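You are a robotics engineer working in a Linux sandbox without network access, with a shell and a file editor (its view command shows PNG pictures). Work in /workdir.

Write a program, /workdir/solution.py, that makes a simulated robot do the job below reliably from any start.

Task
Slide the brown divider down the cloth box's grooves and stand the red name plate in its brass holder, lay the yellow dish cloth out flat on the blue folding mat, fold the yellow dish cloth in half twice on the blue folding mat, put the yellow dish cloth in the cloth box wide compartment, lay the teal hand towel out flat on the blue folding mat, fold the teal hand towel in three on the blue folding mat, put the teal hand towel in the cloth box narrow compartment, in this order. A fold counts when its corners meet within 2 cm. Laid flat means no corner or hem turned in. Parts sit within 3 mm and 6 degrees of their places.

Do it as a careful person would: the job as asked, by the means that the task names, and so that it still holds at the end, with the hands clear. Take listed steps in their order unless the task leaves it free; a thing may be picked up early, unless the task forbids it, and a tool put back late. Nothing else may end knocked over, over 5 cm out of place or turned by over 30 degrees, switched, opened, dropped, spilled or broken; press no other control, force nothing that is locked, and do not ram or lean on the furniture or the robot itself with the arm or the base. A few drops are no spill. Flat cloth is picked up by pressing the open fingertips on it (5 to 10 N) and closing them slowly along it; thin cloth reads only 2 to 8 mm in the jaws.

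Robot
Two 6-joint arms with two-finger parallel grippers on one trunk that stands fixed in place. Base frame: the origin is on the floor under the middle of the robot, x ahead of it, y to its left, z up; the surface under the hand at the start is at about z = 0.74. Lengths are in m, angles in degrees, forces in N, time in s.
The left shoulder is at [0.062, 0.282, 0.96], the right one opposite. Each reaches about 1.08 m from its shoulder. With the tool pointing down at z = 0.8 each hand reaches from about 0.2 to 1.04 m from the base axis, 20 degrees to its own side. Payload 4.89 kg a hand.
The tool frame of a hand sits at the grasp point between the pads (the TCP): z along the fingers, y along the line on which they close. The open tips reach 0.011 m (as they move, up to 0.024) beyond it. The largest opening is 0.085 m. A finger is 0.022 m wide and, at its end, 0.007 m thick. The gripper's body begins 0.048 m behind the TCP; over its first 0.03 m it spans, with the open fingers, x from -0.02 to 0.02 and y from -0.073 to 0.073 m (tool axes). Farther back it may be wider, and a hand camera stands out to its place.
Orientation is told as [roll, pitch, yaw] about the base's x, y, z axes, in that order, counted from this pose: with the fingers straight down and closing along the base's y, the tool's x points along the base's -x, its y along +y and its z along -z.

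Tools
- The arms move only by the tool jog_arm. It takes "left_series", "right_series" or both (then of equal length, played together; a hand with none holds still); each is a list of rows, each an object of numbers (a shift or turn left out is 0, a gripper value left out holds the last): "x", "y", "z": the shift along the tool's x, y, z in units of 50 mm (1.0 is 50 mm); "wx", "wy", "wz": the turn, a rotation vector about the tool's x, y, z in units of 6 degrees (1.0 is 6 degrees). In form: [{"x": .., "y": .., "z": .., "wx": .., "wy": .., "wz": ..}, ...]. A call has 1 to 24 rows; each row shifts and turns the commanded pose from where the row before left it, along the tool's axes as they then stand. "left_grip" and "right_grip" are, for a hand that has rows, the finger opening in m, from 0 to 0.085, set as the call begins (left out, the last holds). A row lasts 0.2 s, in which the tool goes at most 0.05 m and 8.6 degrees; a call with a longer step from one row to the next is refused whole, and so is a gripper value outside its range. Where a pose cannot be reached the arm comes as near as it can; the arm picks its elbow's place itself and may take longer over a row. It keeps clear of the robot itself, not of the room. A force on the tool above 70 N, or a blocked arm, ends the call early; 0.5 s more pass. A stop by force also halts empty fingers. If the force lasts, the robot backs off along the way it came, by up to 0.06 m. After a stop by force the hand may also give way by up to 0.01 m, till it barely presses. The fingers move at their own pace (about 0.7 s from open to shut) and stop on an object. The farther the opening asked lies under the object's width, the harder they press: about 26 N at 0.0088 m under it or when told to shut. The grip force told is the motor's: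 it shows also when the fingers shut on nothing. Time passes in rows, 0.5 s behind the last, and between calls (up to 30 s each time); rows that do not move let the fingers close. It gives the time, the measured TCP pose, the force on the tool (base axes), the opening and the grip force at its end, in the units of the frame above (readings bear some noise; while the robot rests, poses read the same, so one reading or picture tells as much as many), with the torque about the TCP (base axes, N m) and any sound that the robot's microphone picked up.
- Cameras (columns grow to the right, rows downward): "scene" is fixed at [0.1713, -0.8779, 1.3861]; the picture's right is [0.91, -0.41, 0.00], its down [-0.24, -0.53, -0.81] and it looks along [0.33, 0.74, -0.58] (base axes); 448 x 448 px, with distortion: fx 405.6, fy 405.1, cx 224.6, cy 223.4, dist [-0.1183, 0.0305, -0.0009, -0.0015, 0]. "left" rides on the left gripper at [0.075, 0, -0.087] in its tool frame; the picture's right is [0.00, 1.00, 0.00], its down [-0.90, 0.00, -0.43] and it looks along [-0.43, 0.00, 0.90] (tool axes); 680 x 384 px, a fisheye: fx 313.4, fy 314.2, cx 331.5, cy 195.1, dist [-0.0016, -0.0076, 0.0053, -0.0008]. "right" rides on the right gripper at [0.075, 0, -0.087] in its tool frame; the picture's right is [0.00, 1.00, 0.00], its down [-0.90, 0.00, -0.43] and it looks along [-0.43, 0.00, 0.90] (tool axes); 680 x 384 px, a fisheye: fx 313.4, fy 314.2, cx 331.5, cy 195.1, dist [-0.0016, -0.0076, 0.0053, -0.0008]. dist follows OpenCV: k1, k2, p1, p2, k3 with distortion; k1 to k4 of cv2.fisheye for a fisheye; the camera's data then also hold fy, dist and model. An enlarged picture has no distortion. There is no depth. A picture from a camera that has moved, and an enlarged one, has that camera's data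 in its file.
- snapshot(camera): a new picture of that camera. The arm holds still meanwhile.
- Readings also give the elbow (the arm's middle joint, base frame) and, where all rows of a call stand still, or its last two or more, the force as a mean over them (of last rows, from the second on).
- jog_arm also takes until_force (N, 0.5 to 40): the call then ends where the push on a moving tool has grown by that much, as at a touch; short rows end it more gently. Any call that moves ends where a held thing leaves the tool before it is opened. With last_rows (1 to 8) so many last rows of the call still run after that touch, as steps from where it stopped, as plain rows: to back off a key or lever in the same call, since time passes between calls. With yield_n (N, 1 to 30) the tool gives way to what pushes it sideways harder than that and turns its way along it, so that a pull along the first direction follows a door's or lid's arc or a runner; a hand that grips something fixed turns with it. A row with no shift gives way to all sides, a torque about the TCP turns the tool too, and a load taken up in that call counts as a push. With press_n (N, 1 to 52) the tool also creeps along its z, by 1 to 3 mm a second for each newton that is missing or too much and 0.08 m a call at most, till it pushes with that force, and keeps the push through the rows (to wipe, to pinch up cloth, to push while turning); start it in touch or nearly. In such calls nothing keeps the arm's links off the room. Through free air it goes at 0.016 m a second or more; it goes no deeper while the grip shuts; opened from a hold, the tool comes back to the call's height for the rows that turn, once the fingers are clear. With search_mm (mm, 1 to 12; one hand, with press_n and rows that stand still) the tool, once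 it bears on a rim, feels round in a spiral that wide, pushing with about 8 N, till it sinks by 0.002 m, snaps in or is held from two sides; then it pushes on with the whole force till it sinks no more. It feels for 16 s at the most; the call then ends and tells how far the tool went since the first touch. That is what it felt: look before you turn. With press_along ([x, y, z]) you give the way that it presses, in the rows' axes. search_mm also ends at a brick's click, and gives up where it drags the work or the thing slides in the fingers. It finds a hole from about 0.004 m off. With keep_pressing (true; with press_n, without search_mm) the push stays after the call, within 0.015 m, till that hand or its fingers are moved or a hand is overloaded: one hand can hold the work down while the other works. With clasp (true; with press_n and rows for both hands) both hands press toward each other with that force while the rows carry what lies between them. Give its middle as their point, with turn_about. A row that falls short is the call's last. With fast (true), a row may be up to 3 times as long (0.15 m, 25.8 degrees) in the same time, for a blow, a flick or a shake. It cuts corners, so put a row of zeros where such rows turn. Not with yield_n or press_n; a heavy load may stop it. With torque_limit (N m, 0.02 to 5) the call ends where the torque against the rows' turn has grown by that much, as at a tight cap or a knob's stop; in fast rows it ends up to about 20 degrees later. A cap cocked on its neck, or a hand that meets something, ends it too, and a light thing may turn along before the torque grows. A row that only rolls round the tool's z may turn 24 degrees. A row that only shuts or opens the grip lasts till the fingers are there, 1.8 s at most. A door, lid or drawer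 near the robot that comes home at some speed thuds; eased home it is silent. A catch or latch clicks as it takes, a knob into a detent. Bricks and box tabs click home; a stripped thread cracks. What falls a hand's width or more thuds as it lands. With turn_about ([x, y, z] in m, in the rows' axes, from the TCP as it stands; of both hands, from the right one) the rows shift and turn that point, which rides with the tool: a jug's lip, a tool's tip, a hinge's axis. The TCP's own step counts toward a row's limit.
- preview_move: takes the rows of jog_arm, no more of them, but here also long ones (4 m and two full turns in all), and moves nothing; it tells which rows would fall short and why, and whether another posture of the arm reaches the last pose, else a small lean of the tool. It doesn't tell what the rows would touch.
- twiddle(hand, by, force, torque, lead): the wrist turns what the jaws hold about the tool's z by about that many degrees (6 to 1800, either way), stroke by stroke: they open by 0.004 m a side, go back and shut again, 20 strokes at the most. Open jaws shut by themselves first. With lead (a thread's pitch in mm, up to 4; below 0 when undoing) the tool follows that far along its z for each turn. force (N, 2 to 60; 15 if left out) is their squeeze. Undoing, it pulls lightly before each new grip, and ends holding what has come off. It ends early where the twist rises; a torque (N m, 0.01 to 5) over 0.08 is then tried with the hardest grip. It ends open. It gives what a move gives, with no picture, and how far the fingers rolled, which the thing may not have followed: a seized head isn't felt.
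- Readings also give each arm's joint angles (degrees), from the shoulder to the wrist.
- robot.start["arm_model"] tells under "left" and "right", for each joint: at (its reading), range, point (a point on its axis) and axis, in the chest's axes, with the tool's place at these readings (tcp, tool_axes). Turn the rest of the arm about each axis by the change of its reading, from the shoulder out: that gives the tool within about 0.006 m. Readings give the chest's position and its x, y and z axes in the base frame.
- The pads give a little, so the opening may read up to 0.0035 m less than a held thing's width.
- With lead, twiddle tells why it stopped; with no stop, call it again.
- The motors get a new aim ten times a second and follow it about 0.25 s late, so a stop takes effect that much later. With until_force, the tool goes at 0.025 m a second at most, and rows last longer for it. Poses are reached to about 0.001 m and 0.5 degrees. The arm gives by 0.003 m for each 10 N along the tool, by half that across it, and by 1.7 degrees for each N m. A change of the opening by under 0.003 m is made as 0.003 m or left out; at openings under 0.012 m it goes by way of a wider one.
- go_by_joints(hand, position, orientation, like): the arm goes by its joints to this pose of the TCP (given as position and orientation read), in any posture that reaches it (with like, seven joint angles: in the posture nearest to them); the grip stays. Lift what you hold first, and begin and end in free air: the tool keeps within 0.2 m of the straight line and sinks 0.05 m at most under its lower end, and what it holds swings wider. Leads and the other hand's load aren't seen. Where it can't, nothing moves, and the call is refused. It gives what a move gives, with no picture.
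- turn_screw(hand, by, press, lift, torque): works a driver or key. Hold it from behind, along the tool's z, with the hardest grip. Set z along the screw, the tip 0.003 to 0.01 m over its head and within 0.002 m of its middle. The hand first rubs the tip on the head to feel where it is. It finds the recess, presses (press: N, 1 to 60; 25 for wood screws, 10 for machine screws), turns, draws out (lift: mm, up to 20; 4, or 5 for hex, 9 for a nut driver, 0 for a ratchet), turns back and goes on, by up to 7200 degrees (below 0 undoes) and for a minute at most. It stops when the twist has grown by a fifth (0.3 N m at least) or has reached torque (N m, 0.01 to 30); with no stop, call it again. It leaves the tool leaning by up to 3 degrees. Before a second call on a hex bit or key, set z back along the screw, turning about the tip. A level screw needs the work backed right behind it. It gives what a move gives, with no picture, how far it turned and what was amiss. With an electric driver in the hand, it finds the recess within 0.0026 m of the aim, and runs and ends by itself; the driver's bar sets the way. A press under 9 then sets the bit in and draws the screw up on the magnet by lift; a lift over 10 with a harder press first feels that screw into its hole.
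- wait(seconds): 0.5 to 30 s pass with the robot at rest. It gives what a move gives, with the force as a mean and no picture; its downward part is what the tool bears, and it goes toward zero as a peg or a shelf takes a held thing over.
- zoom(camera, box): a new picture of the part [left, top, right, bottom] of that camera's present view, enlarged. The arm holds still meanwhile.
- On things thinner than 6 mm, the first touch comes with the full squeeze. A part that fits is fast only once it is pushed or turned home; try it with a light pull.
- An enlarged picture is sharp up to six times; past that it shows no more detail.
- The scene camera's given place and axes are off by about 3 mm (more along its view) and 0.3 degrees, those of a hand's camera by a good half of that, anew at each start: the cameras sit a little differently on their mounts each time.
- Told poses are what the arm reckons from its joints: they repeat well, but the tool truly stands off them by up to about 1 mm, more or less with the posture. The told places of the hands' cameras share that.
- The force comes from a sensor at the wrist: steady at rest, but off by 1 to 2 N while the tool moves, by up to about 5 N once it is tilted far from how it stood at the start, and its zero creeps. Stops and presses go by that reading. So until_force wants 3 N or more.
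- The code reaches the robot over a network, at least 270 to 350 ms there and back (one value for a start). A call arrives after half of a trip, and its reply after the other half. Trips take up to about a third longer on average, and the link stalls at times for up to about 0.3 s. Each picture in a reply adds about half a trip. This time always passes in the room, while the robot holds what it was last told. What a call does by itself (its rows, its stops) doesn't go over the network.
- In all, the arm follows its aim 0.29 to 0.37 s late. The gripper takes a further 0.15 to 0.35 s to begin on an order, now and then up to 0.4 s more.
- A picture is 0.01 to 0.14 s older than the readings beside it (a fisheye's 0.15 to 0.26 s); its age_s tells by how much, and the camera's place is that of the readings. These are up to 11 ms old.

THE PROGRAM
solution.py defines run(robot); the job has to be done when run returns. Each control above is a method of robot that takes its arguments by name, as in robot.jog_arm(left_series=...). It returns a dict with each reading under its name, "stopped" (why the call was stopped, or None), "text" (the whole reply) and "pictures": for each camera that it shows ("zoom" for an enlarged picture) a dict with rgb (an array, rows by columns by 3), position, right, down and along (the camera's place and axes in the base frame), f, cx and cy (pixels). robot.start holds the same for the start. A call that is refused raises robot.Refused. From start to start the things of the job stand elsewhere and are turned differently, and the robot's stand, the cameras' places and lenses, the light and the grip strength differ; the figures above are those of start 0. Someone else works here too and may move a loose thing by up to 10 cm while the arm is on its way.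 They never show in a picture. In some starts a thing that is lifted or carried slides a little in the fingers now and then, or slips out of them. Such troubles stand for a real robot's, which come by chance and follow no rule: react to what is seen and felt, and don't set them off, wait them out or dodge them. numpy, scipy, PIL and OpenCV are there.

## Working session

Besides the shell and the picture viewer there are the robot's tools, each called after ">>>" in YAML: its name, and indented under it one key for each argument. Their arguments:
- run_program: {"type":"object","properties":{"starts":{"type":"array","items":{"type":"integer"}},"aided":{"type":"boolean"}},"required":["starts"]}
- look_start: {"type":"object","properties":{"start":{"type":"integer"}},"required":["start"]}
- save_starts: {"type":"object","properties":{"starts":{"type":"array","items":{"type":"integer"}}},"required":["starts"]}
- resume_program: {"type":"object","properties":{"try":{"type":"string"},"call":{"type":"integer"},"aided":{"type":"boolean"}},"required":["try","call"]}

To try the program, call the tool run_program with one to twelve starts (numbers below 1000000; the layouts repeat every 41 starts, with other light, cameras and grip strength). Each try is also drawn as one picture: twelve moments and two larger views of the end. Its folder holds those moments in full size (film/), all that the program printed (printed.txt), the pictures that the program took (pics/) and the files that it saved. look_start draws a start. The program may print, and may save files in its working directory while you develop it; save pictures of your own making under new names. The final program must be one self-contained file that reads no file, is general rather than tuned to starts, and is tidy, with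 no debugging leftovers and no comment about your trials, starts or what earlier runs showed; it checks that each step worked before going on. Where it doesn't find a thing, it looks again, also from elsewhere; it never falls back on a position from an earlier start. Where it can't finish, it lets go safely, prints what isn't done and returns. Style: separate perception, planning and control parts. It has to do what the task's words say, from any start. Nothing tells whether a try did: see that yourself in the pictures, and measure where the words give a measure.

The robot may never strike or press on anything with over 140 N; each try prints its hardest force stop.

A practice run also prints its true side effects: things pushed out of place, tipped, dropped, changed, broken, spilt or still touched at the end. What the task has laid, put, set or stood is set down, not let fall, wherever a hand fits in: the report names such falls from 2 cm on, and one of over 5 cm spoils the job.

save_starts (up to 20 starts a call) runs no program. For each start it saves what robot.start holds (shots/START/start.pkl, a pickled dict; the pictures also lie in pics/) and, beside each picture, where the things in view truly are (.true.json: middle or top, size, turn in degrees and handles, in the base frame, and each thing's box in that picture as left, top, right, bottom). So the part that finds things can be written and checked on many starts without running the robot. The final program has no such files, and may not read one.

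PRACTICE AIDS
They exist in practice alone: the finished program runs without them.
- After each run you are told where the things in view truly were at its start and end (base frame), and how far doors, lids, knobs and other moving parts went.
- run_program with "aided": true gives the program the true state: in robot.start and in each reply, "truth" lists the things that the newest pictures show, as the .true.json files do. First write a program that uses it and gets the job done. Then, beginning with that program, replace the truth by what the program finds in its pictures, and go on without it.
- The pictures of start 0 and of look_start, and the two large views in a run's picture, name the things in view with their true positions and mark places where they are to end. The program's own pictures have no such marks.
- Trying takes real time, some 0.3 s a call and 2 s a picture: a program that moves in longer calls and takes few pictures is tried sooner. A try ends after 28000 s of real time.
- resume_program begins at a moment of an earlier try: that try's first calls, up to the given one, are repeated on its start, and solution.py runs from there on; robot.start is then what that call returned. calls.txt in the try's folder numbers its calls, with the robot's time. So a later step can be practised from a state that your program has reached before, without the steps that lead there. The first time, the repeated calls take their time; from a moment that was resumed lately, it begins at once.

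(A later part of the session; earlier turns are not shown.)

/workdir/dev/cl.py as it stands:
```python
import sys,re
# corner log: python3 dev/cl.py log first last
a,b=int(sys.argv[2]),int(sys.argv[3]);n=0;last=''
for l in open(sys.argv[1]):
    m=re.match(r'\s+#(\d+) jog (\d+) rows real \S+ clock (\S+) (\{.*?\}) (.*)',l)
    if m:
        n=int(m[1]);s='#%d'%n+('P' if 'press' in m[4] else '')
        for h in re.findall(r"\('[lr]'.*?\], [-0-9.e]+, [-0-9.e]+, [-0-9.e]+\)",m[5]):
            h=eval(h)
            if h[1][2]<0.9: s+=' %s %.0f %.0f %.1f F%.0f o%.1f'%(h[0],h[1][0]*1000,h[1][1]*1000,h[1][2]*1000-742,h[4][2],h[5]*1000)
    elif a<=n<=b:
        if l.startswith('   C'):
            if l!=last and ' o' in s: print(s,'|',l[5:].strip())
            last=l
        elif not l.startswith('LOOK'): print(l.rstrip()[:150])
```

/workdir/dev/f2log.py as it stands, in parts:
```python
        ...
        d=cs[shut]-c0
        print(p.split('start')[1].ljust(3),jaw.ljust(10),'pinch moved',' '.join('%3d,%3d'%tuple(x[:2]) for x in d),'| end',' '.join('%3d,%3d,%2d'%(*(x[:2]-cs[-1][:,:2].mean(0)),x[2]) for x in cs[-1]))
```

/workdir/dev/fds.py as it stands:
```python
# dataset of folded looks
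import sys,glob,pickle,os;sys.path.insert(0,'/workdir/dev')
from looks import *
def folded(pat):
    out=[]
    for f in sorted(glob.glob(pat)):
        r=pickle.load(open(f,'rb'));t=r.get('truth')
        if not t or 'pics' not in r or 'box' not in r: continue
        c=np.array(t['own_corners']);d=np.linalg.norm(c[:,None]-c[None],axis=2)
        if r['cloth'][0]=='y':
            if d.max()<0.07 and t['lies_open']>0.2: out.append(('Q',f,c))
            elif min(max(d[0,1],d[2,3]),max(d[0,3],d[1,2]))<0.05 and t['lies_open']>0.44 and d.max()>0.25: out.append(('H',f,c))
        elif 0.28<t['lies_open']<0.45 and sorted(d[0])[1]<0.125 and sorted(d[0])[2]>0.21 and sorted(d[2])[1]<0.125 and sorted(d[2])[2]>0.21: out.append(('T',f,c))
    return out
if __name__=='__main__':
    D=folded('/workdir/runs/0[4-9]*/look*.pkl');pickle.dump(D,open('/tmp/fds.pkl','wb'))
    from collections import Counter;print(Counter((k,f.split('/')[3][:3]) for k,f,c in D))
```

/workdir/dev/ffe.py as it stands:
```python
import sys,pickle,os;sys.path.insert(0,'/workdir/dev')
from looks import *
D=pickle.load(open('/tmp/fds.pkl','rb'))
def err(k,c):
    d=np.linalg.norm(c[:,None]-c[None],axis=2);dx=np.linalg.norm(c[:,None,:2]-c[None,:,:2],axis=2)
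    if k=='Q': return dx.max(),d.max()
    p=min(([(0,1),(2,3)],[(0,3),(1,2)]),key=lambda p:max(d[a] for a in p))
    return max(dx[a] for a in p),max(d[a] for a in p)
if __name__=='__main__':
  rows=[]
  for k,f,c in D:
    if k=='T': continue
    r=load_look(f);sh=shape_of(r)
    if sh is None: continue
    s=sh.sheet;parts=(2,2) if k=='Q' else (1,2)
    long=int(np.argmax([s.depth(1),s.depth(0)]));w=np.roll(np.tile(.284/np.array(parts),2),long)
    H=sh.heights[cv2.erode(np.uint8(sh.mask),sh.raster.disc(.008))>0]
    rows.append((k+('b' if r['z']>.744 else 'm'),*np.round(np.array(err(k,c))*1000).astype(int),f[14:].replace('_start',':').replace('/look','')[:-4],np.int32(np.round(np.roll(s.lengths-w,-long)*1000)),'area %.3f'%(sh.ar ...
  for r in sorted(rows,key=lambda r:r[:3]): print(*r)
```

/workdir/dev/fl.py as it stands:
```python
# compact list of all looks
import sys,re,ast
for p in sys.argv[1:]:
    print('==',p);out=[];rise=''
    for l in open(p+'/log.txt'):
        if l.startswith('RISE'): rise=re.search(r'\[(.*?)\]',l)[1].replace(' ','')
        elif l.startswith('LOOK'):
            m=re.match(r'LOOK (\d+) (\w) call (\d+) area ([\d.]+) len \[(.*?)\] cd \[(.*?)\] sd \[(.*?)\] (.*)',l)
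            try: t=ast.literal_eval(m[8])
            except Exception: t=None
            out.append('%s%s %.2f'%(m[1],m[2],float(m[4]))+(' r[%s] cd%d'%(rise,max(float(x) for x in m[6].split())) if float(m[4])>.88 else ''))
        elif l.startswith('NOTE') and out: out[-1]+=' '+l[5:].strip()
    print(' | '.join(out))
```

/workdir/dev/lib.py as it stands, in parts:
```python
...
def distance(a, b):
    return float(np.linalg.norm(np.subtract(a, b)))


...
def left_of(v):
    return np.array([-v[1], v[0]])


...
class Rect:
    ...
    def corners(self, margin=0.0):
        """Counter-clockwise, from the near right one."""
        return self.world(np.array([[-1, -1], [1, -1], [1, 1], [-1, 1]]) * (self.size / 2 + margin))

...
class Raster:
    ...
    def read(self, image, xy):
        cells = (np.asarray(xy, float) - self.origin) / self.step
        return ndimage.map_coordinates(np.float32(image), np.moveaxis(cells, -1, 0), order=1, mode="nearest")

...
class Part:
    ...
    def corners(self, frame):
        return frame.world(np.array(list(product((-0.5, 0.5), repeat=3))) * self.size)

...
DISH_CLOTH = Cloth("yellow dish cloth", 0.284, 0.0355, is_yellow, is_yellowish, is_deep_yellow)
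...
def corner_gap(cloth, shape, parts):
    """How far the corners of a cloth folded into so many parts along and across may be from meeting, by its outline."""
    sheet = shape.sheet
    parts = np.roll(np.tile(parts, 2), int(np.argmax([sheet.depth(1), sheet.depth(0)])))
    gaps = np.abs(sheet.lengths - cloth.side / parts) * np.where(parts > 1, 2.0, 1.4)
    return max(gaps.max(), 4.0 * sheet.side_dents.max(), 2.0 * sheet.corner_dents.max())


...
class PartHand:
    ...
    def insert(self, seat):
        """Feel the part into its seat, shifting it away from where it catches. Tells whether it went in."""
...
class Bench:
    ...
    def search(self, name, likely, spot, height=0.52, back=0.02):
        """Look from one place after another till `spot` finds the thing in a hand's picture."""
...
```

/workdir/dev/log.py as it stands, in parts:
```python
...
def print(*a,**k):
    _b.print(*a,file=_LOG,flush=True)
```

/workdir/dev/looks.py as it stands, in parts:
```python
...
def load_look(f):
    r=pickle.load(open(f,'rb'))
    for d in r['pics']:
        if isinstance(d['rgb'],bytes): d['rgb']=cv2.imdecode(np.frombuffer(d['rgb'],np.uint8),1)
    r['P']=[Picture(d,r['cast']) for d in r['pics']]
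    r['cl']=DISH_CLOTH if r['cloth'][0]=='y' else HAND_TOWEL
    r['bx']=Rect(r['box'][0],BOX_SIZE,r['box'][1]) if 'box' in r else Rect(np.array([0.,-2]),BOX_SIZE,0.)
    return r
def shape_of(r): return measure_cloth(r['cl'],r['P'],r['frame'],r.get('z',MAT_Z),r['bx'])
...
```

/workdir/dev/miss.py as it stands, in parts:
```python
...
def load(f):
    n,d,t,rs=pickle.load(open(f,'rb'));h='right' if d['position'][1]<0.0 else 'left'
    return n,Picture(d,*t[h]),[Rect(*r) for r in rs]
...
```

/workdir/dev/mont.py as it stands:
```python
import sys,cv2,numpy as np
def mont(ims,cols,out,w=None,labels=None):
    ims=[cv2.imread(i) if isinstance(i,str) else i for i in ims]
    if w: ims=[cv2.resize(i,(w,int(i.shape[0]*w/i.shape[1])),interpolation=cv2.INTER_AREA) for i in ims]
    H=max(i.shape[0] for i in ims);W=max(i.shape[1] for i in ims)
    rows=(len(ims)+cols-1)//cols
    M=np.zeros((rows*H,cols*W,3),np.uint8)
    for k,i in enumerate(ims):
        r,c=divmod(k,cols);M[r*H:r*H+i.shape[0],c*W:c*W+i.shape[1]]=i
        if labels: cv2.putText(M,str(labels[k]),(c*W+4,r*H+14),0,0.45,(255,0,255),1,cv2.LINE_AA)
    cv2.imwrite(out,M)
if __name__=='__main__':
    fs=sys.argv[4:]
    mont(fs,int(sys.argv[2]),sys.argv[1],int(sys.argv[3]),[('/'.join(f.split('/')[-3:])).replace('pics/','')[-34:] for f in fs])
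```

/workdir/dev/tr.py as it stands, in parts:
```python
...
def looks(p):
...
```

View /tmp/m.png

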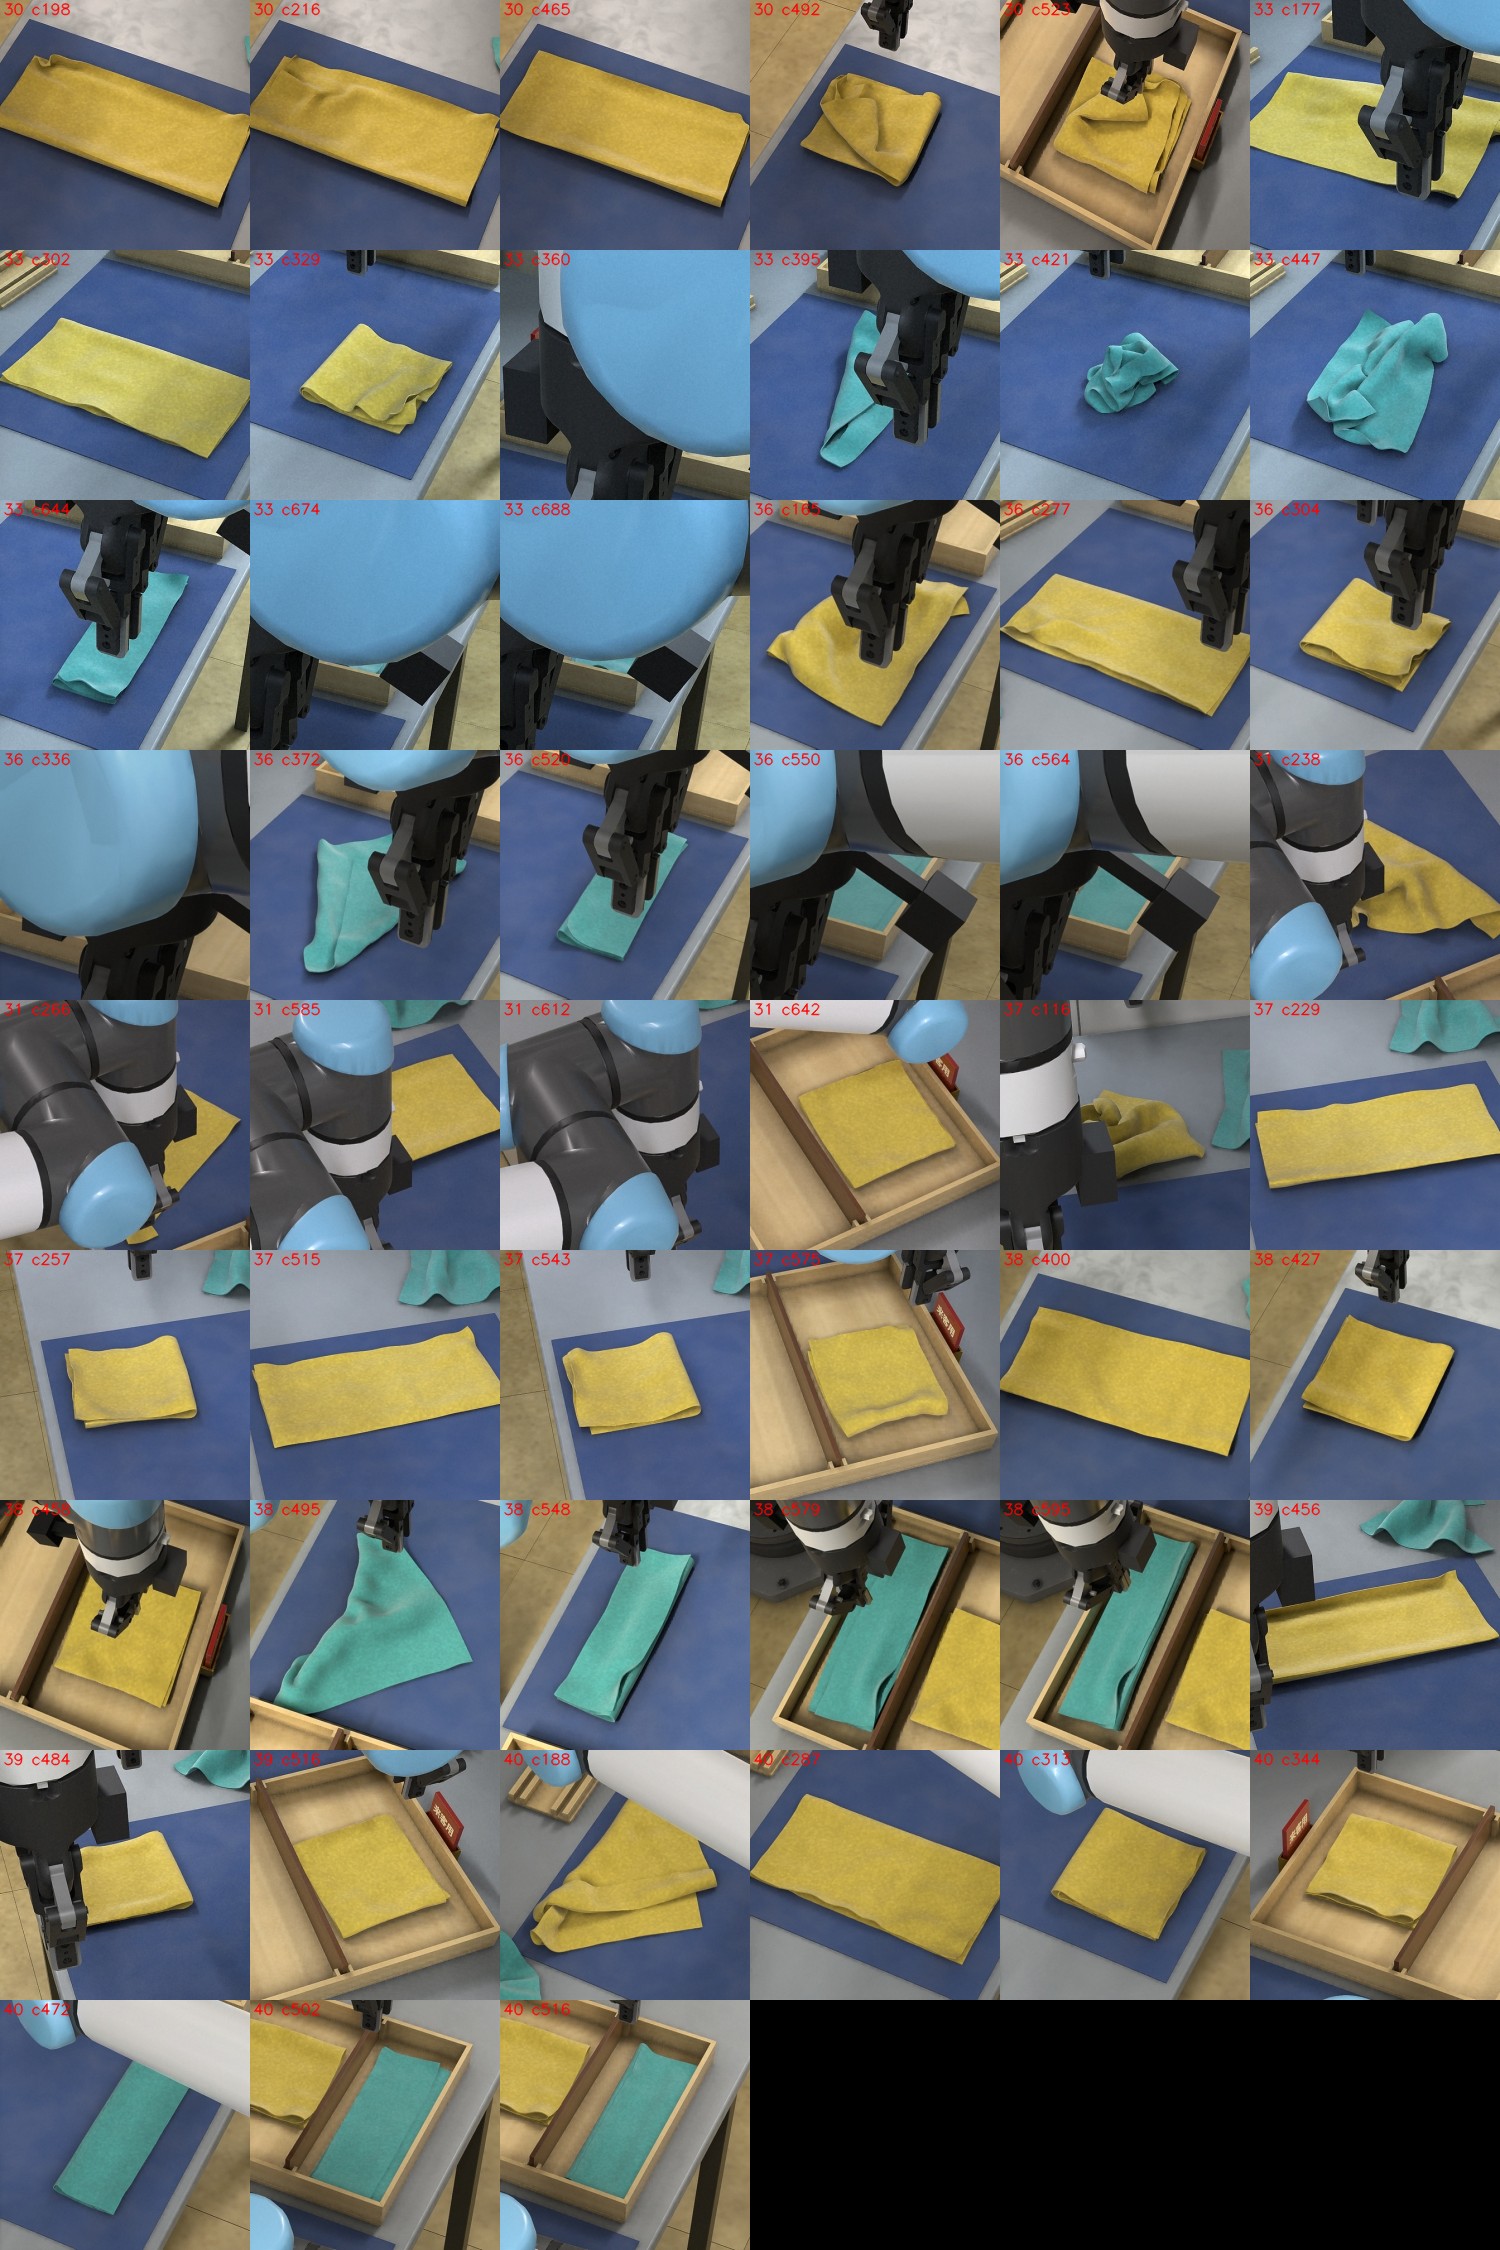

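```bash
cd /workdir && cat > dev/curl.py <<'EOF'
import sys;sys.path.insert(0,'/workdir/dev')
from looks import *
import tr,re
from multiprocessing import Pool
def job(x):
    a,b=x;r=load_look(a['file']);sh=shape_of(r);out=[]
    n=[q for q in a['notes'] if re.match(r'[lr]\d',q)]
    P=sorted(r['pinches'],key=lambda q:-q[0][1])
    kind='F2' if a['area']<.6 else 'F1' if 'FLIP' in a['notes'] else 'L'
    if len(n)!=2 or len(P)!=(1 if kind=='F2' else 2): return []
    log=open(a['file'].rsplit('/',1)[0]+'/log.txt').read().split('LOOK %d '%a['n'])[1].split('NOTE '+n[0])[0]
    line=[l for l in log.split('\n') if ' jog ' in l][-1]
    for k,(h,x,y) in enumerate(re.findall(r"\('([lr])', \[([-\d.]+), ([-\d.]+)",line)):
        p,d=min(P,key=lambda q:distance(q[0],(float(x),float(y))))
        w=left_of(d);w=w*np.sign(w@(sh.centre-p))
        i=np.linalg.norm(sh.outline-(p-0.031*w),axis=1).argmin();e=sh.seen[i]
        prof=[1000*np.mean(sh.raster.read(sh.heights,e+t*w+np.linspace(-.011,.011,9)[:,None]*d)) for t in (.003,.010,.018,.027,.036)]
        base=1000*np.median(sh.heights[sh.mask])
        out.append((kind,round(prof[0]-2*prof[2]+prof[4],1),a['run'],a['n'],a['c'],[int(round(v-base)) for v in prof],n[0].split('/')[k][1:],n[1].split('/')[k][1:]))
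    return out
X=[]
for p in sorted(glob.glob('/workdir/runs/068*')+glob.glob('/workdir/runs/07[245]*')):
    Ls=tr.looks(p)
    for a,b in zip(Ls,Ls[1:]):
        if a['notes'] and 's' not in a['notes'] and 'F3' not in a['notes'] and ('FLIP' in a['notes'] or a['area']>.66 and '068' not in p): X.append((a,b))
print(len(X))
with Pool(2) as pool: R=sum(pool.map(job,X),[])
pickle.dump(R,open('/tmp/curl.pkl','wb'))
for r in sorted(R):
    if r[0]=='F2': print(*r)
for k in ('F1','L'):
    print(k,' '.join('%.0f:%s>%s'%(r[1],r[6],r[7]) for r in sorted(R) if r[0]==k))
EOF
time python3 dev/curl.py
```

```text
125
F2 -5.3 075:40 7 y [-3, -2, 0, -2, -2] 6.7 2.2
F2 -3.8 075:38 13 y [-1, 0, 1, -1, -1] 6.9 2.8
F2 -2.3 074:3 5 y [-1, 1, 0, 0, -1] 3.6 2.5
F2 -2.3 075:37 4 y [0, 0, 0, 0, -1] 4.8 2.4
F2 -1.9 075:33 7 y [2, 3, 2, 1, 1] 3.9 2.7
F2 -1.1 075:37 16 y [0, 2, 1, 1, 0] 6.0 3.2
F2 -1.0 072:58 3 y [-2, -1, -2, -3, -3] 6.0 2.3
F2 -1.0 075:30 15 y [2, 2, 1, -2, -2] 2.7 3.2
F2 -0.9 075:35 17 y [3, 2, 1, 0, -2] 11.2 2.0
F2 -0.9 075:39 15 y [1, 1, 2, 2, 2] 6.8 2.4
F2 -0.2 074:48 4 y [0, 2, 0, 0, -1] 5.3 2.3
F2 -0.2 074:63 3 y [0, 0, 0, -1, -1] 4.8 2.4
F2 0.5 074:17 3 y [0, 0, -1, -2, -2] 3.6 2.3
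F2 0.9 075:36 7 y [0, 2, 3, 6, 6] 4.0 2.4
F2 1.5 075:31 18 y [2, 1, 0, 0, 0] 6.1 2.5
F2 2.7 072:22 3 y [1, -1, -2, -1, -2] 4.8 2.4
F1 -4:3.2>1.5 -3:2.0>0.5 -3:9.2>1.5 -3:4.0>1.4 -3:4.4>2.0 -2:2.4>1.6 -2:2.8>1.7 -1:3.2>2.0 -1:2.4>1.6 -1:2.4>2.4 -1:3.3>1.5 -1:3.1>1.7 -1:3.0>1.5 -1:4.4>3.2 -1:2.4>1.6 -1:2.7>1.7 -1:2.9>1.4 -0:2.0>1.5 -0:2.0>1.5 -0:2.9>1.6 -0:3.1>2.7 -0:7.6>2.0 -0:2.4>1.6 -0:3.1>1.6 -0:3.9>2.0 -0:4.4>1.5 -0:3.2>2.0 0:2.4>1.6 0:2.7>1.7 0:2.9>1.6 0:3.9>1.6 0:2.9>1.6 0:2.9>1.7 0:4.4>1.6 0:4.4>1.9 0:3.6>1.6 0:2.7>1.5 1:3.7>1.5 1:2.9>1.6 1:6.7>4.5 1:2.8>1.6 1:2.7>1.7 1:1.9>1.6 1:2.9>1.6 1:2.4>1.6 1:3.6>1.6 1:2.7>5.2 1:4.8>1.6 1:2.3>1.6 1:2.4>0.4 1:2.8>1.6 2:1.9>2.9 2:3.1>1.7 2:4.4>2.3 2:4.1>1.5 2:2.5>1.7 2:3.2>1.6 2:11.7>3.9 3:2.9>0.0 3:2.7>0.0 6:2.3>4.0 9:4.6>2.7
L -16:3.6>2.4 -8:2.5>2.8 -8:3.1>3.5 -8:3.5>1.6 -6:4.0>2.4 -6:2.4>1.6 -6:2.7>1.6 -5:4.3>1.4 -5:2.7>1.5 -4:2.7>1.5 -4:3.5>1.9 -4:3.2>1.5 -4:2.8>1.7 -4:3.2>1.5 -4:3.6>1.6 -4:4.1>0.0 -3:2.8>1.6 -3:2.4>1.5 -3:3.6>2.1 -3:3.9>1.6 -3:2.9>0.0 -2:2.7>2.0 -2:4.8>1.5 -2:2.4>1.5 -2:5.2>1.6 -2:8.0>2.0 -2:4.3>1.6 -2:2.4>1.5 -2:3.1>1.7 -2:2.5>2.5 -2:2.8>1.6 -2:4.1>2.0 -2:2.7>0.0 -1:4.4>1.6 -1:3.2>3.5 -1:2.7>1.5 -1:5.3>1.5 -1:4.0>2.0 -1:2.7>0.0 -1:10.9>2.0 -1:3.1>1.6 -1:8.9>1.5 -1:3.9>1.6 -1:2.9>1.7 -1:2.8>1.6 -1:2.9>1.9 -1:4.0>1.6 -1:3.2>0.0 -1:2.7>1.5 -1:2.0>0.0 -1:4.4>1.5 -1:4.1>1.5 -1:3.4>1.5 -1:2.8>1.6 -1:2.9>1.6 -1:2.9>1.6 -1:3.1>2.0 -1:2.4>1.6 -1:2.8>1.6 -0:3.6>1.6 -0:3.2>1.6 -0:2.4>1.6 -0:2.4>1.6 -0:2.9>1.6 -0:2.9>1.6 -0:2.9>1.6 -0:4.4>1.6 -0:2.9>1.6 -0:3.2>1.6 -0:2.7>2.0 -0:2.7>1.5 -0:2.4>2.8 -0:3.2>6.8 0:4.4>3.2 0:2.8>1.5 0:3.1>1.7 0:2.7>1.5 0:2.1>2.3 0:2.4>2.0 0:2.7>1.5 0:2.9>1.7 0:8.1>1.6 0:2.4>1.2 0:11.7>1.6 0:2.4>2.8 1:2.9>1.6 1:4.0>1.6 1:2.9>1.6 1:2.8>4.8 1:3.5>2.3 1:4.1>1.5 1:4.3>2.2 1:2.4>4.1 1:2.9>1.6 1:2.4>2.4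 2:3.1>4.7 2:3.2>0.0 2:3.6>1.5 2:2.4>1.7 2:2.0>5.3 2:3.1>1.7 2:4.7>1.4 2:2.4>1.7 2:2.3>0.0 2:2.8>1.5 3:1.5>0.0 3:4.7>2.3 3:2.4>0.0 3:2.0>0.4 3:3.2>1.6 3:2.3>4.7 3:3.1>7.1 4:3.2>1.4 4:9.5>2.4 4:3.0>0.0 4:1.5>0.0 4:2.5>2.9 4:3.6>0.0 5:1.5>0.0 5:3.1>2.3 5:2.3>0.0 6:2.7>1.5 6:2.9>0.0 7:4.8>0.0 9:3.2>1.1 10:2.5>1.7
real	0m38.340s
user	1m8.314s
sys	0m6.552s
```

```bash
cd /workdir && cat > dev/f2p.py <<'EOF'
import sys,re,pickle,ast;import numpy as np
R=[r for r in pickle.load(open('/tmp/curl.pkl','rb')) if r[0]=='F2']
for r in sorted(R,key=lambda r:float(r[6])):
    log=open('/workdir/runs/%s/log.txt'%r[2].replace(':','_start')).read().split('LOOK %d '%r[3])[1].split('LOOK')[0].split('\n')
    c0=np.array(ast.literal_eval(log[0].split('] (',1)[1].join('(').replace('(','')+'('+log[0].split('] (',1)[1])[0])*1000-[0,0,742]
    far=np.argsort(-c0[:,0])[:2];out=[];p0=None
    for l,n in zip(log,log[1:]):
        if 'press_n' in l:
            m=re.search(r"\('([lr])', (\[.*?\]), ([-\d.]+), (\[.*?\]), (\[.*?\]), ([\d.]+), ([\d.]+)",l)
            tip=np.array(eval(m[2]))*1000
            if p0 is None: p0=tip
            if 'grip' not in l: continue
            c=np.array([[int(v) for v in q.split(',')] for q in n.split()[1:]]) if n.startswith('   C') else c0*np.nan
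            out.append('o%.0f g%.0f F%.0f,%.0f '%(1000*float(m[6]),float(m[7]),eval(m[5])[0],eval(m[5])[2])+' '.join('%.0f,%.0f,%.0f'%(*(c[k]-c0[k])[:2],c[k][2]) for k in far))
    print(r[2],r[6],'yaw%.0f'%float(m[3]),' '.join('%.0f,%.0f,%.0f'%(c0[k][0]-p0[0],c0[k][1]-p0[1],c0[k][2]) for k in far),'|',' | '.join(out))
EOF
python3 dev/f2p.py
```

```text
075:30 2.7 yaw-88 13,40,1 -1,44,1 | o36 g0 F0,6 0,0,1 2,0,1 | o28 g0 F3,6 0,-1,6 2,-2,4 | o18 g0 F1,6 -3,-5,3 2,-4,8 | o9 g0 F0,6 -9,-6,1 0,-6,12
074:17 3.6 yaw-90 14,74,5 12,73,1 | o36 g0 F0,5 0,0,4 0,0,1 | o25 g0 F2,6 4,-5,2 0,-5,1 | o20 g1 F4,6 4,-10,1 0,-17,2 | o9 g0 F4,4 3,-17,1 -1,-24,1
074:3 3.6 yaw89 16,67,1 12,71,7 | o36 g0 F1,6 0,0,1 1,1,6 | o26 g1 F2,6 0,-8,4 3,-2,7 | o19 g0 F3,5 -5,-19,23 -2,-9,30 | o10 g2 F3,6 -10,-25,30 -9,-15,40
075:33 3.9 yaw87 14,52,1 10,49,11 | o37 g1 F3,7 0,0,1 0,0,12 | o29 g1 F4,6 0,0,3 -2,0,12 | o19 g1 F3,6 -3,-11,13 -6,-7,18 | o14 g1 F4,6 -13,-16,23 -24,-10,21
075:36 4.0 yaw-88 11,52,10 3,50,14 | o36 g1 F4,4 0,0,10 1,0,14 | o24 g0 F2,8 -6,-15,21 -9,-8,34 | o20 g0 F3,6 -10,-23,29 -21,-18,44 | o12 g1 F4,5 -14,-28,31 -31,-22,46
072:22 4.8 yaw-90 8,70,5 7,66,1 | o36 g0 F1,6 0,0,5 0,0,1 | o28 g2 F2,6 0,-1,5 0,-1,1 | o16 g1 F0,8 -1,-4,13 0,-3,1 | o11 g0 F0,7 -2,-7,19 -1,-5,1
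074:63 4.8 yaw-89 12,73,7 11,70,1 | o36 g0 F2,4 2,-1,7 0,0,1 | o28 g0 F3,5 1,-2,6 0,0,1 | o20 g0 F3,6 0,-6,13 1,-3,1 | o12 g0 F2,6 -2,-9,21 0,-6,1
075:37 4.8 yaw-91 15,50,4 13,54,4 | o36 g0 F3,6 0,0,4 0,0,4 | o26 g0 F3,6 -1,-3,4 -1,-3,7 | o12 g2 F-2,6 -6,-11,16 -13,-6,25 | o11 g2 F3,6 -5,-14,11 -16,-7,29
074:48 5.3 yaw-87 10,61,1 -0,65,12 | o37 g2 F0,6 0,0,1 0,0,12 | o26 g1 F1,5 -1,-3,1 0,-1,12 | o20 g0 F2,7 -1,-6,1 0,-1,10 | o11 g1 F3,5 -2,-9,1 2,-5,10
072:58 6.0 yaw-88 10,65,1 6,69,6 | o36 g1 F1,6 0,0,1 1,0,6 | o28 g0 F3,7 1,-4,1 0,0,5 | o20 g0 F2,6 1,-9,1 -1,-3,8 | o12 g1 F-1,6 -1,-12,1 -2,-7,19
075:37 6.0 yaw-85 9,50,9 9,51,17 | o36 g1 F1,6 -1,-1,11 -1,-1,19 | o27 g1 F-1,8 -4,-3,14 -2,-3,23 | o17 g0 F1,6 -6,-8,18 -1,-8,24 | o12 g1 F4,4 -15,-18,27 -12,-17,34
075:31 6.1 yaw-89 12,53,3 11,49,1 | o36 g1 F4,6 1,0,5 0,0,1 | o29 g1 F5,6 -1,1,10 -1,-1,1 | o19 g0 F2,7 -5,0,15 -8,-2,3 | o13 g0 F3,4 -13,-3,23 -11,-3,8
075:40 6.7 yaw88 14,53,5 12,51,10 | o36 g0 F2,5 0,0,5 -1,0,8 | o28 g0 F1,6 0,-1,5 0,2,6 | o18 g0 F2,7 -2,-5,11 -3,0,13 | o11 g0 F2,4 -11,-9,20 -11,-3,21
075:39 6.8 yaw-88 7,49,14 7,49,4 | o36 g0 F1,5 0,0,14 0,0,5 | o28 g1 F5,7 -1,-3,19 0,-1,7 | o20 g0 F3,5 -4,-2,20 -3,-3,9 | o13 g0 F1,4 -13,-9,32 -3,-8,9
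075:38 6.9 yaw-90 13,50,1 10,52,8 | o36 g0 F2,5 0,0,1 0,0,8 | o26 g0 F2,7 -4,-1,1 -3,1,6 | o20 g0 F2,6 -9,-2,5 -8,0,10 | o11 g1 F1,6 -13,-4,10 -12,-3,16
075:35 11.2 yaw-90 12,50,8 8,47,5 | o36 g1 F-2,8 -1,-1,9 0,0,6 | o28 g3 F2,7 -1,0,7 -1,-1,6 | o18 g0 F0,7 -3,-4,13 0,-8,3 | o12 g6 F2,4 -9,-8,21 -4,-13,11
```

```bash
cd /workdir && ls -la --time-style=+%H:%M dev/drape2.py dev/flip2.py dev/stack.py | cut -c24-; head -c 1500 dev/drape3.py; grep -h -A1 -E "^def " dev/src_v[2-6]/26_plan_cloth.py | grep '"""' | sort -u | grep -i -E "fold|middle|half|crease|ridge" | cut -c1-170; for s in 30 31 33 36 37 38 39 40; do grep -B1 -E "^LOOK [0-9]+ y.*area 0.2[2-5].*len \[1[1-4].\. 1[2-4]" runs/075_start$s/log.txt | grep RISE | tr '\n' ' '; echo $s; done
```

```text
t 2427 08:00 dev/drape2.py
t 2385 10:47 dev/flip2.py
t  193 07:18 dev/stack.py
def cs(J):
    return ' '.join('%d,%d,%d'%(round(c[0]*1000),round(c[1]*1000),round(c[2]*1000-742)) for c in truth(J.rig,J.cloth.name)['own_corners'])
def spr(J,tag):
    c=np.array(truth(J.rig,J.cloth.name)['own_corners'])*1000
    s=Sheet(J.shape.outline)
    _b.print(tag,np.int32((c-[*c.mean(0)[:2],c[:,2].min()]).round()).tolist(),'max %.0f'%max(distance(a,b) for a in c for b in c),'len',np.int32((s.lengths*1000).round()).tolist())
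def landing3(length, ridge, last_lean):
    hang = length - ridge
    end = length / 2 - ridge
    return [(end - hang - 0.09, hang + 0.025, 0.0), (end - hang - 0.07, hang + 0.002, 0.0),
            (end - hang - 0.02, hang - 0.02, 5.0), (end - 0.03, 0.026, 15.0), (end, 0.008, last_lean)]
def quartering(sheet, side, open_way, goal, last_lean, nose_inset=0.004, open_inset=0.015, opening=PINCH_OPENING, tilt=15.0):
    near, far = np.array(sheet.ends(side)), np.array(sheet.ends(side + 2))[::-1]
    start, end = (near + far)/2
    along = unit(end - start)
    sg=np.sign(along@open_way)
    insets=(nose_inset,open_inset) if sg>0 else (open_inset,nose_inset)
    tilts=(-3*along,tilt*along) if sg>0 else (-tilt*along,3*along)
    pinches=[Pinch(point, left_of(along), opening, 2) for point in (start + insets[0] * along, end - insets[1] * along)]
    length = (sheet.lengths[side - 1] + sheet.lengths[(side + 1) % 4]) / 4
    middle = (pinches[0].point + pinches[1].point) / 2
    turn = wrap(goal.yaw - bearing(pinches[0].across), period=90.0)
    way = dire    """A fingertip takes the hem of a flap that lies turned back on the cloth, and lifts it over its crease."""
    """A pinch of all layers from a side, `offset` from its middle, taking in whatever sticks out there."""
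    """A pinch of the crease along a side of a folded cloth, `offset` from its middle."""
    """Fold a cloth whose crease faces that way in half again, so that the new crease does and that side ends on top.
    """Fold a flat cloth in half, its crease facing that way."""
    """For a cloth folded along a diagonal: an end of the fold, and the upper of the two corners opposite it."""
    """For both ends of a side: the offset from its middle, and that of the place across from it on the opposite side."""
    """Lift a cloth by its middle line so that the halves hang together, and draw them that way down onto the centre."""
    """Lift the cloth by its middle line so that the halves hang together, and lay it down, that side trailing."""
    """Lift the line a third in from a side and lay it on the opposite hem, which folds the cloth in three."""
    """Pinches of the top layer of a folded cloth, near its corners; first the one that lies farthest that way."""
    """Places (ahead of the middle of where it is to lie, height, lean) that lay a hanging fold down."""
    """Take a folded cloth by its crease, and draw it round and in over the box's wall, trailing behind the hand."""
    """Take a folded cloth by one side, turn that side to the box and draw the cloth in over the wall."""
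    """Take a folded cloth by the crease that faces the box, and draw it in over the wall."""
    """Take a folded strip by a long side, lift it over the wall and lay it down in the compartment."""
    """Take a folded strip by the crease along a long side, lift it over the wall and lay it down."""
RISE [0, 11, 6, -3] gap [204, 29, 204] RISE [10, 10, 3, 1] gap [236, 53, 236] 30
RISE [7, 7, 7, 11] gap [202, 16, 202] RISE [7, 8, 11, 5] gap [203, 8, 203] 31
RISE [0, 6, 7, 10] gap [202, 26, 202] RISE [12, 12, 8, 6] gap [205, 16, 205] 33
RISE [-1, 8, 6, -31] gap [189, 96, 189] RISE [-1, 2, 8, 11] gap [201, 25, 201] RISE [7, 11, 16, 3] gap [205, 27, 205] 36
RISE [6, 11, 11, 5] gap [200, 17, 200] RISE [2, 9, 12, 10] gap [199, 12, 199] RISE [15, 15, 6, 3] gap [210, 38, 210] 37
RISE [-6, 14, 11, -30] gap [209, 122, 209] RISE [-5, 13, 10, -29] gap [208, 128, 208] RISE [11, 7, 4, 8] gap [197, 11, 197] RISE [9, 7, 7, 9] gap [204, 20, 204] 38
RISE [2, 8, 8, 5] gap [198, 9, 198] RISE [7, 10, 6, 24] gap [207, 15, 207] 39
RISE [8, 4, 10, 3] gap [202, 10, 202] RISE [8, 11, 4, 10] gap [204, 25, 204] 40
```

```bash
cd /workdir && python3 - <<'EOF'
import sys,pickle;sys.path.insert(0,'dev')
from ffe import *
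from collections import defaultdict
G=defaultdict(list)
for k,f,c in D:
    if k in 'HQ':
        r=pickle.load(open(f,'rb'))
        if r['z']<.744: G[(f.split('/')[3][:3],k)].append('%d(%d)'%tuple(np.round(np.array(err(k,c))[::-1]*1000)))
for g in sorted(G): print(*g,' '.join(G[g]))
EOF
ls -ld --time-style=+%H:%M dev/src_v[3-6] runs/0{45,50,55,60,63,64,66,68}* | awk '{print $6,$7}' | awk -F_ '!s[$1 substr($2,1,2)]++' | tr '\n' ' '; grep -n -A22 "middle line" dev/src_v5/26_plan_cloth.py | cut -c1-170; grep -n -B1 -A9 "that lay a hanging fold" dev/src_v5/26_plan_cloth.py | cut -c1-170
```

```text
061 H 19(8)
061 Q 16(16)
062 H 17(7)
062 Q 14(13)
063 H 13(10) 36(36) 41(41) 22(21) 22(22) 21(17) 18(15) 9(7) 11(8) 12(7) 19(10) 10(8) 15(10) 23(22) 17(8) 20(14) 12(10)
063 Q 36(35) 35(22) 32(30) 16(16) 46(40) 17(14) 25(20) 27(25) 19(19) 19(18) 21(21) 28(22)
065 H 10(6)
066 H 17(8)
066 Q 19(11)
068 H 8(5) 20(19) 6(4) 25(25) 15(15) 8(5)
068 Q 48(45) 30(30) 18(13) 28(25) 18(16) 16(11)
070 H 36(35)
070 Q 37(33)
072 H 16(8) 8(7) 8(6)
072 Q 22(22) 17(8) 12(10)
073 H 23(23) 16(16) 21(21) 11(5) 39(29) 18(18) 17(15) 19(17)
073 Q 27(24) 39(38) 21(9) 43(34) 19(13) 17(15)
074 H 7(7) 8(6) 15(11) 11(4)
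074 Q 22(22) 26(19) 21(18) 17(6)
08:44 dev/src_v3 10:47 dev/src_v4 12:13 dev/src_v5 13:11 dev/src_v6 07:14 runs/045_start7 07:44 runs/050_start7 08:11 runs/055_start7 08:42 runs/060_start7 09:57 runs/063_start11 10:25 runs/063_start13 10:13 runs/063_start14 09:41 runs/063_start17 09:37 runs/063_start18 09:12 runs/063_start19 09:46 runs/063_start20 09:48 runs/063_start21 09:30 runs/063_start22 09:16 runs/063_start23 10:00 runs/063_start4 09:50 runs/063_start6 10:36 runs/064_start7 11:01 runs/066_start7 11:46 runs/068_start0 11:38 runs/068_start1 11:54 runs/068_start11 11:44 runs/068_start17 11:49 runs/068_start18 11:56 runs/068_start20 11:57 runs/068_start21 12:04 runs/068_start4 12:00 runs/068_start5 
```

```bash
cd /workdir && python3 dev/fds.py >/dev/null; cat > /tmp/q.py <<'EOF'
import sys,pickle;sys.path.insert(0,'/workdir/dev')
from ffe import *
for k,f,c in D:
    if k!='Q' or f.split('/')[3][:3] not in ('066','068','072','074','075'): continue
    r=load_look(f);sh=shape_of(r);s=sh.sheet
    j=np.linalg.norm(s.corners-c[:,:2].mean(0),axis=1).argmin();o=s.corners[j];sg=np.sign(s.centre-o)
    g=corner_gap(DISH_CLOTH,sh,(2,2))
    if g>0.03: continue
    c=c[np.argsort(c[:,2])]
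    reach=np.linalg.norm(sh.raster.xy[sh.mask]-o,axis=1);H=sh.heights[sh.mask]*1000
    print('b' if r['z']>.744 else 'm',f[14:].replace('_start',':').replace('/look','')[:-4],'%2d(%2d)'%tuple(np.round(np.array(err(k,c))[::-1]*1000)),'gap %2d'%(g*1000),' '.join('%3d,%3d,%2d'%(*((p[:2]-o)*sg*1000).round(),round((p[2]-r['z'])*1000)) for p in c),'h',[int(np.percentile(H[reach<reach.min()+w],90)) for w in (.012,.025,.04)])
EOF
python3 /tmp/q.py | sort -k3,3n
```

```text
m 075:40_08  7( 7) gap  9   2,  3, 1   6,  1, 5  -1,  3, 6   2,  1, 8 h [18, 17, 18]
b 075:40_09  9( 8) gap 22   0,  5, 1   0,  7, 6   2, -1, 7   2,  0, 8 h [11, 12, 13]
b 075:39_17 10( 7) gap 10   3,  6, 1  -1,  4, 3   2, -1, 4   4,  3,11 h [15, 15, 15]
m 075:37_17 10(10) gap 11  -2,  3, 8   7,  7,10   8,  3,11   5,  4,14 h [18, 19, 19]
m 072:58_04 12(10) gap  9   5,  6, 1   1,  1, 2  -4,  1, 4  -2,  7,11 h [12, 12, 13]
m 075:39_16 12(10) gap  9   4,  8, 1  -5,  4, 3   0,  0, 3   1,  4,12 h [13, 12, 12]
b 072:58_05 14( 7) gap  8   8,  2, 1   6,  0, 3   2, -1, 3   4,  1,14 h [14, 14, 14]
b 074:63_05 14( 7) gap 10   6,  4, 3   3,  2, 5   0,  0, 6  -1,  3,15 h [18, 16, 15]
b 072:22_05 16( 6) gap  9   2,  6, 1   0,  2, 3   0,  1, 6   1,  7,17 h [15, 14, 12]
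m 068:7_05 16(11) gap  6  -1,  0, 4  -1, -2, 7   8,  2, 8  10, -2,15 h [13, 13, 12]
m 075:38_14 16( 8) gap 11   1,  7, 2  -2,  4, 4  -2,  0, 9   2,  1,17 h [18, 18, 16]
m 072:22_04 17( 8) gap 10   5,  5, 1   5, -1, 2  -2,  2, 6   4,  6,18 h [17, 16, 14]
m 074:63_04 17( 6) gap  8  -2,  7, 1  -2,  2, 7  -3,  1, 9   0,  3,17 h [15, 15, 14]
b 074:17_05 18(18) gap 17   0, 13, 1   9,  8, 2   8,  1, 6   5, 19, 9 h [8, 9, 10]
b 075:38_15 18( 8) gap 18   9,  1, 2   7, -2, 5   1,  0,10   1,  3,18 h [16, 15, 14]
m 068:17_04 18(13) gap 11   8,  1, 1   7, -2, 3   0,  1,11  13,  4,18 h [14, 13, 13]
m 068:4_11 18(16) gap 11   1,  3, 1   1,  2, 3  15,  0,10  12, 13,12 h [11, 16, 20]
m 066:7_01 19(11) gap 14  -2,  1, 1   4,  2,11   5,  1,12   9,  1,16 h [15, 14, 15]
b 068:17_05 20(12) gap 10   6,  3, 1   3,  2, 3   1,  0,10   3, 12,19 h [15, 14, 14]
m 075:37_05 20(16) gap 17   4, 16, 1   8,  3, 3  -1,  1, 8   4,  0,13 h [15, 15, 15]
m 074:48_05 21(18) gap 21   0, 17, 1   0, 11, 2   4,  4,17   1, 22,18 h [15, 15, 15]
m 072:0_04 22(22) gap 11  18,  4, 1  20,  1, 4  -2,  4, 7   9,  8,19 h [14, 15, 15]
m 074:17_04 22(22) gap 15  15, -1, 1   6,  9, 3   0,  7, 5  22,  7, 8 h [7, 8, 12]
b 075:31_20 23(13) gap  7   6,  4, 1   5,  2, 2   3, -1, 9   7, 11,23 h [19, 19, 18]
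b 075:33_09 23(14) gap 15   4,  5, 1   7, -7, 1   2,  6, 3   1,  4,20 h [18, 17, 17]
m 075:31_19 23(12) gap 15   0,  6, 1  -1,  8, 1  -3,  0, 9   8,  4,22 h [24, 20, 18]
m 074:3_06 26(19) gap 20   9,  4, 2   1, 17, 3   7,  2, 7   1, 20,21 h [19, 19, 18]
m 068:2_10 28(25) gap 19  -2, 17, 1  -1,  3, 4   2, 19,13  20,  5,14 h [13, 13, 12]
m 075:36_08 28(10) gap 24  -3, -1, 1   3, -2, 3   3,  7, 5  -6,  3,29 h [28, 28, 27]
b 068:7_06 30(29) gap 16   2, 26, 5  -2, 28, 6   6,  1, 9   5,  0,15 h [14, 15, 14]
b 072:0_05 30(30) gap 22   4, 27, 1  10, -2, 3   5, 27, 7  10,  9,17 h [15, 15, 13]
m 068:11_08 30(30) gap 13   1,  2, 6   1, 32, 9  -2, 15,13   8, 15,18 h [13, 16, 15]
b 075:36_09 31( 9) gap 27  -1, -4, 1  -3,  0, 2  -2,  0,12   5, -3,31 h [29, 27, 24]
m 075:30_16 32(24) gap 28  14,  8, 1  12,  1, 2  10, 19,14  20, 24,23 h [10, 19, 17]
m 075:33_08 38(28) gap 25  -1,  0, 1  -9, 22, 1  -3, -2, 4  10,  1,27 h [24, 22, 22]
b 068:0_06 48(47) gap 26   5, 41, 1  28,  0, 9   4,  5,13   4,  6,14 h [11, 11, 11]
```

```bash
cd /workdir && python3 dev/fl.py runs/069* runs/070* runs/071* | cut -c1-400; for r in 069 070 071; do for d in runs/$r*; do echo $d; python3 dev/cl.py $d/log.txt 1 24 | grep -E "^#" | cut -c1-150 | sed -n '3,9p'; done; done 2>/dev/null | head -40; grep -n -i "tread" dev/src_v[56]/*.py dev/*.py | cut -c1-220
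```

```text
== runs/069_start5
0t 1.00 r[] cd3 F3 l2.4/r1.9 | 1t 0.31 STOW r10.8 r1.9 | 2t 0.38 | 3t 0.38
== runs/070_start7
0y 0.99 r[] cd2 FLIP l2.9/r2.4 r1.9 | 1y 0.45 FLIP l6.1/r4.5 l3.5/r2.9 | 2y 0.21 STOW r4.5 | 3y 0.19
== runs/071*
runs/069_start5
#13P l 707 96 1.1 F9 o33.6 r 708 -92 0.9 F8 o32.9 | 542,-123,1 543,123,2 778,123,11 773,-119,13
#14P l 704 96 1.6 F8 o26.4 r 706 -93 1.5 F7 o23.5 | 542,-123,1 543,123,2 770,123,11 770,-120,13
#15P l 701 96 2.2 F6 o17.3 r 701 -93 2.0 F7 o18.5 | 542,-123,1 543,123,2 766,122,11 762,-120,13
#16P l 695 96 2.7 F1 o13.7 r 696 -93 2.3 F1 o10.3 | 542,-123,1 543,123,2 759,123,11 753,-120,13
#17 l 695 96 2.7 F-1 o2.4 r 696 -93 2.5 F1 o1.9 | 542,-123,1 543,123,2 752,125,10 753,-119,13
#18 l 645 95 46.2 F-1 o2.4 r 647 -94 46.4 F-0 o1.9 | 542,-123,1 543,123,2 678,125,1 681,-121,1
#19 l 556 93 9.5 F-1 o2.4 r 557 -96 9.1 F-1 o1.9 | 541,-123,1 543,123,3 610,123,16 608,-122,23
runs/070_start7
#14P l 404 -220 1.2 F6 o27.2 r 653 -218 0.8 F9 o27.2 | 382,-240,1 670,-235,1 669,48,1 387,43,11
#15P l 404 -217 1.6 F7 o22.7 r 654 -215 1.3 F8 o22.7 | 383,-235,1 670,-230,1 669,48,1 387,43,11
#16P l 404 -214 1.9 F7 o17.6 r 654 -212 1.5 F7 o17.6 | 383,-229,1 670,-225,0 669,48,1 387,43,11
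#17P l 404 -210 1.9 F8 o13.1 r 653 -208 1.5 F8 o13.1 | 385,-223,1 669,-218,0 669,48,1 387,43,11
#18 l 404 -209 1.7 F8 o2.9 r 653 -207 1.5 F8 o2.4 | 384,-210,1 667,-213,1 669,48,1 387,43,11
#19 l 403 -131 66.1 F0 o1.6 r 652 -129 65.4 F0 o2.4 | 383,-132,62 656,-140,55 669,48,1 387,43,11
#20 l 404 8 7.4 F2 o1.6 r 652 10 6.3 F1 o2.4 | 384,7,4 656,-4,4 669,48,1 384,43,8
runs/071*
dev/src_v6/26_plan_cloth.py:36:        """The outer finger wipes the hem flat and treads on it."""
dev/src_v6/26_plan_cloth.py:245:def flipping(cloth, shape, side, layers, insets, beyond=0.0, tread=False):
dev/src_v6/26_plan_cloth.py:250:        if tread:Traceback (most recent call last):
  File "/workdir/dev/fl.py", line 5, in <module>
    for l in open(p+'/log.txt'):
             ~~~~^^^^^^^^^^^^^^
FileNotFoundError: [Errno 2] No such file or directory: 'runs/071*/log.txt'
```

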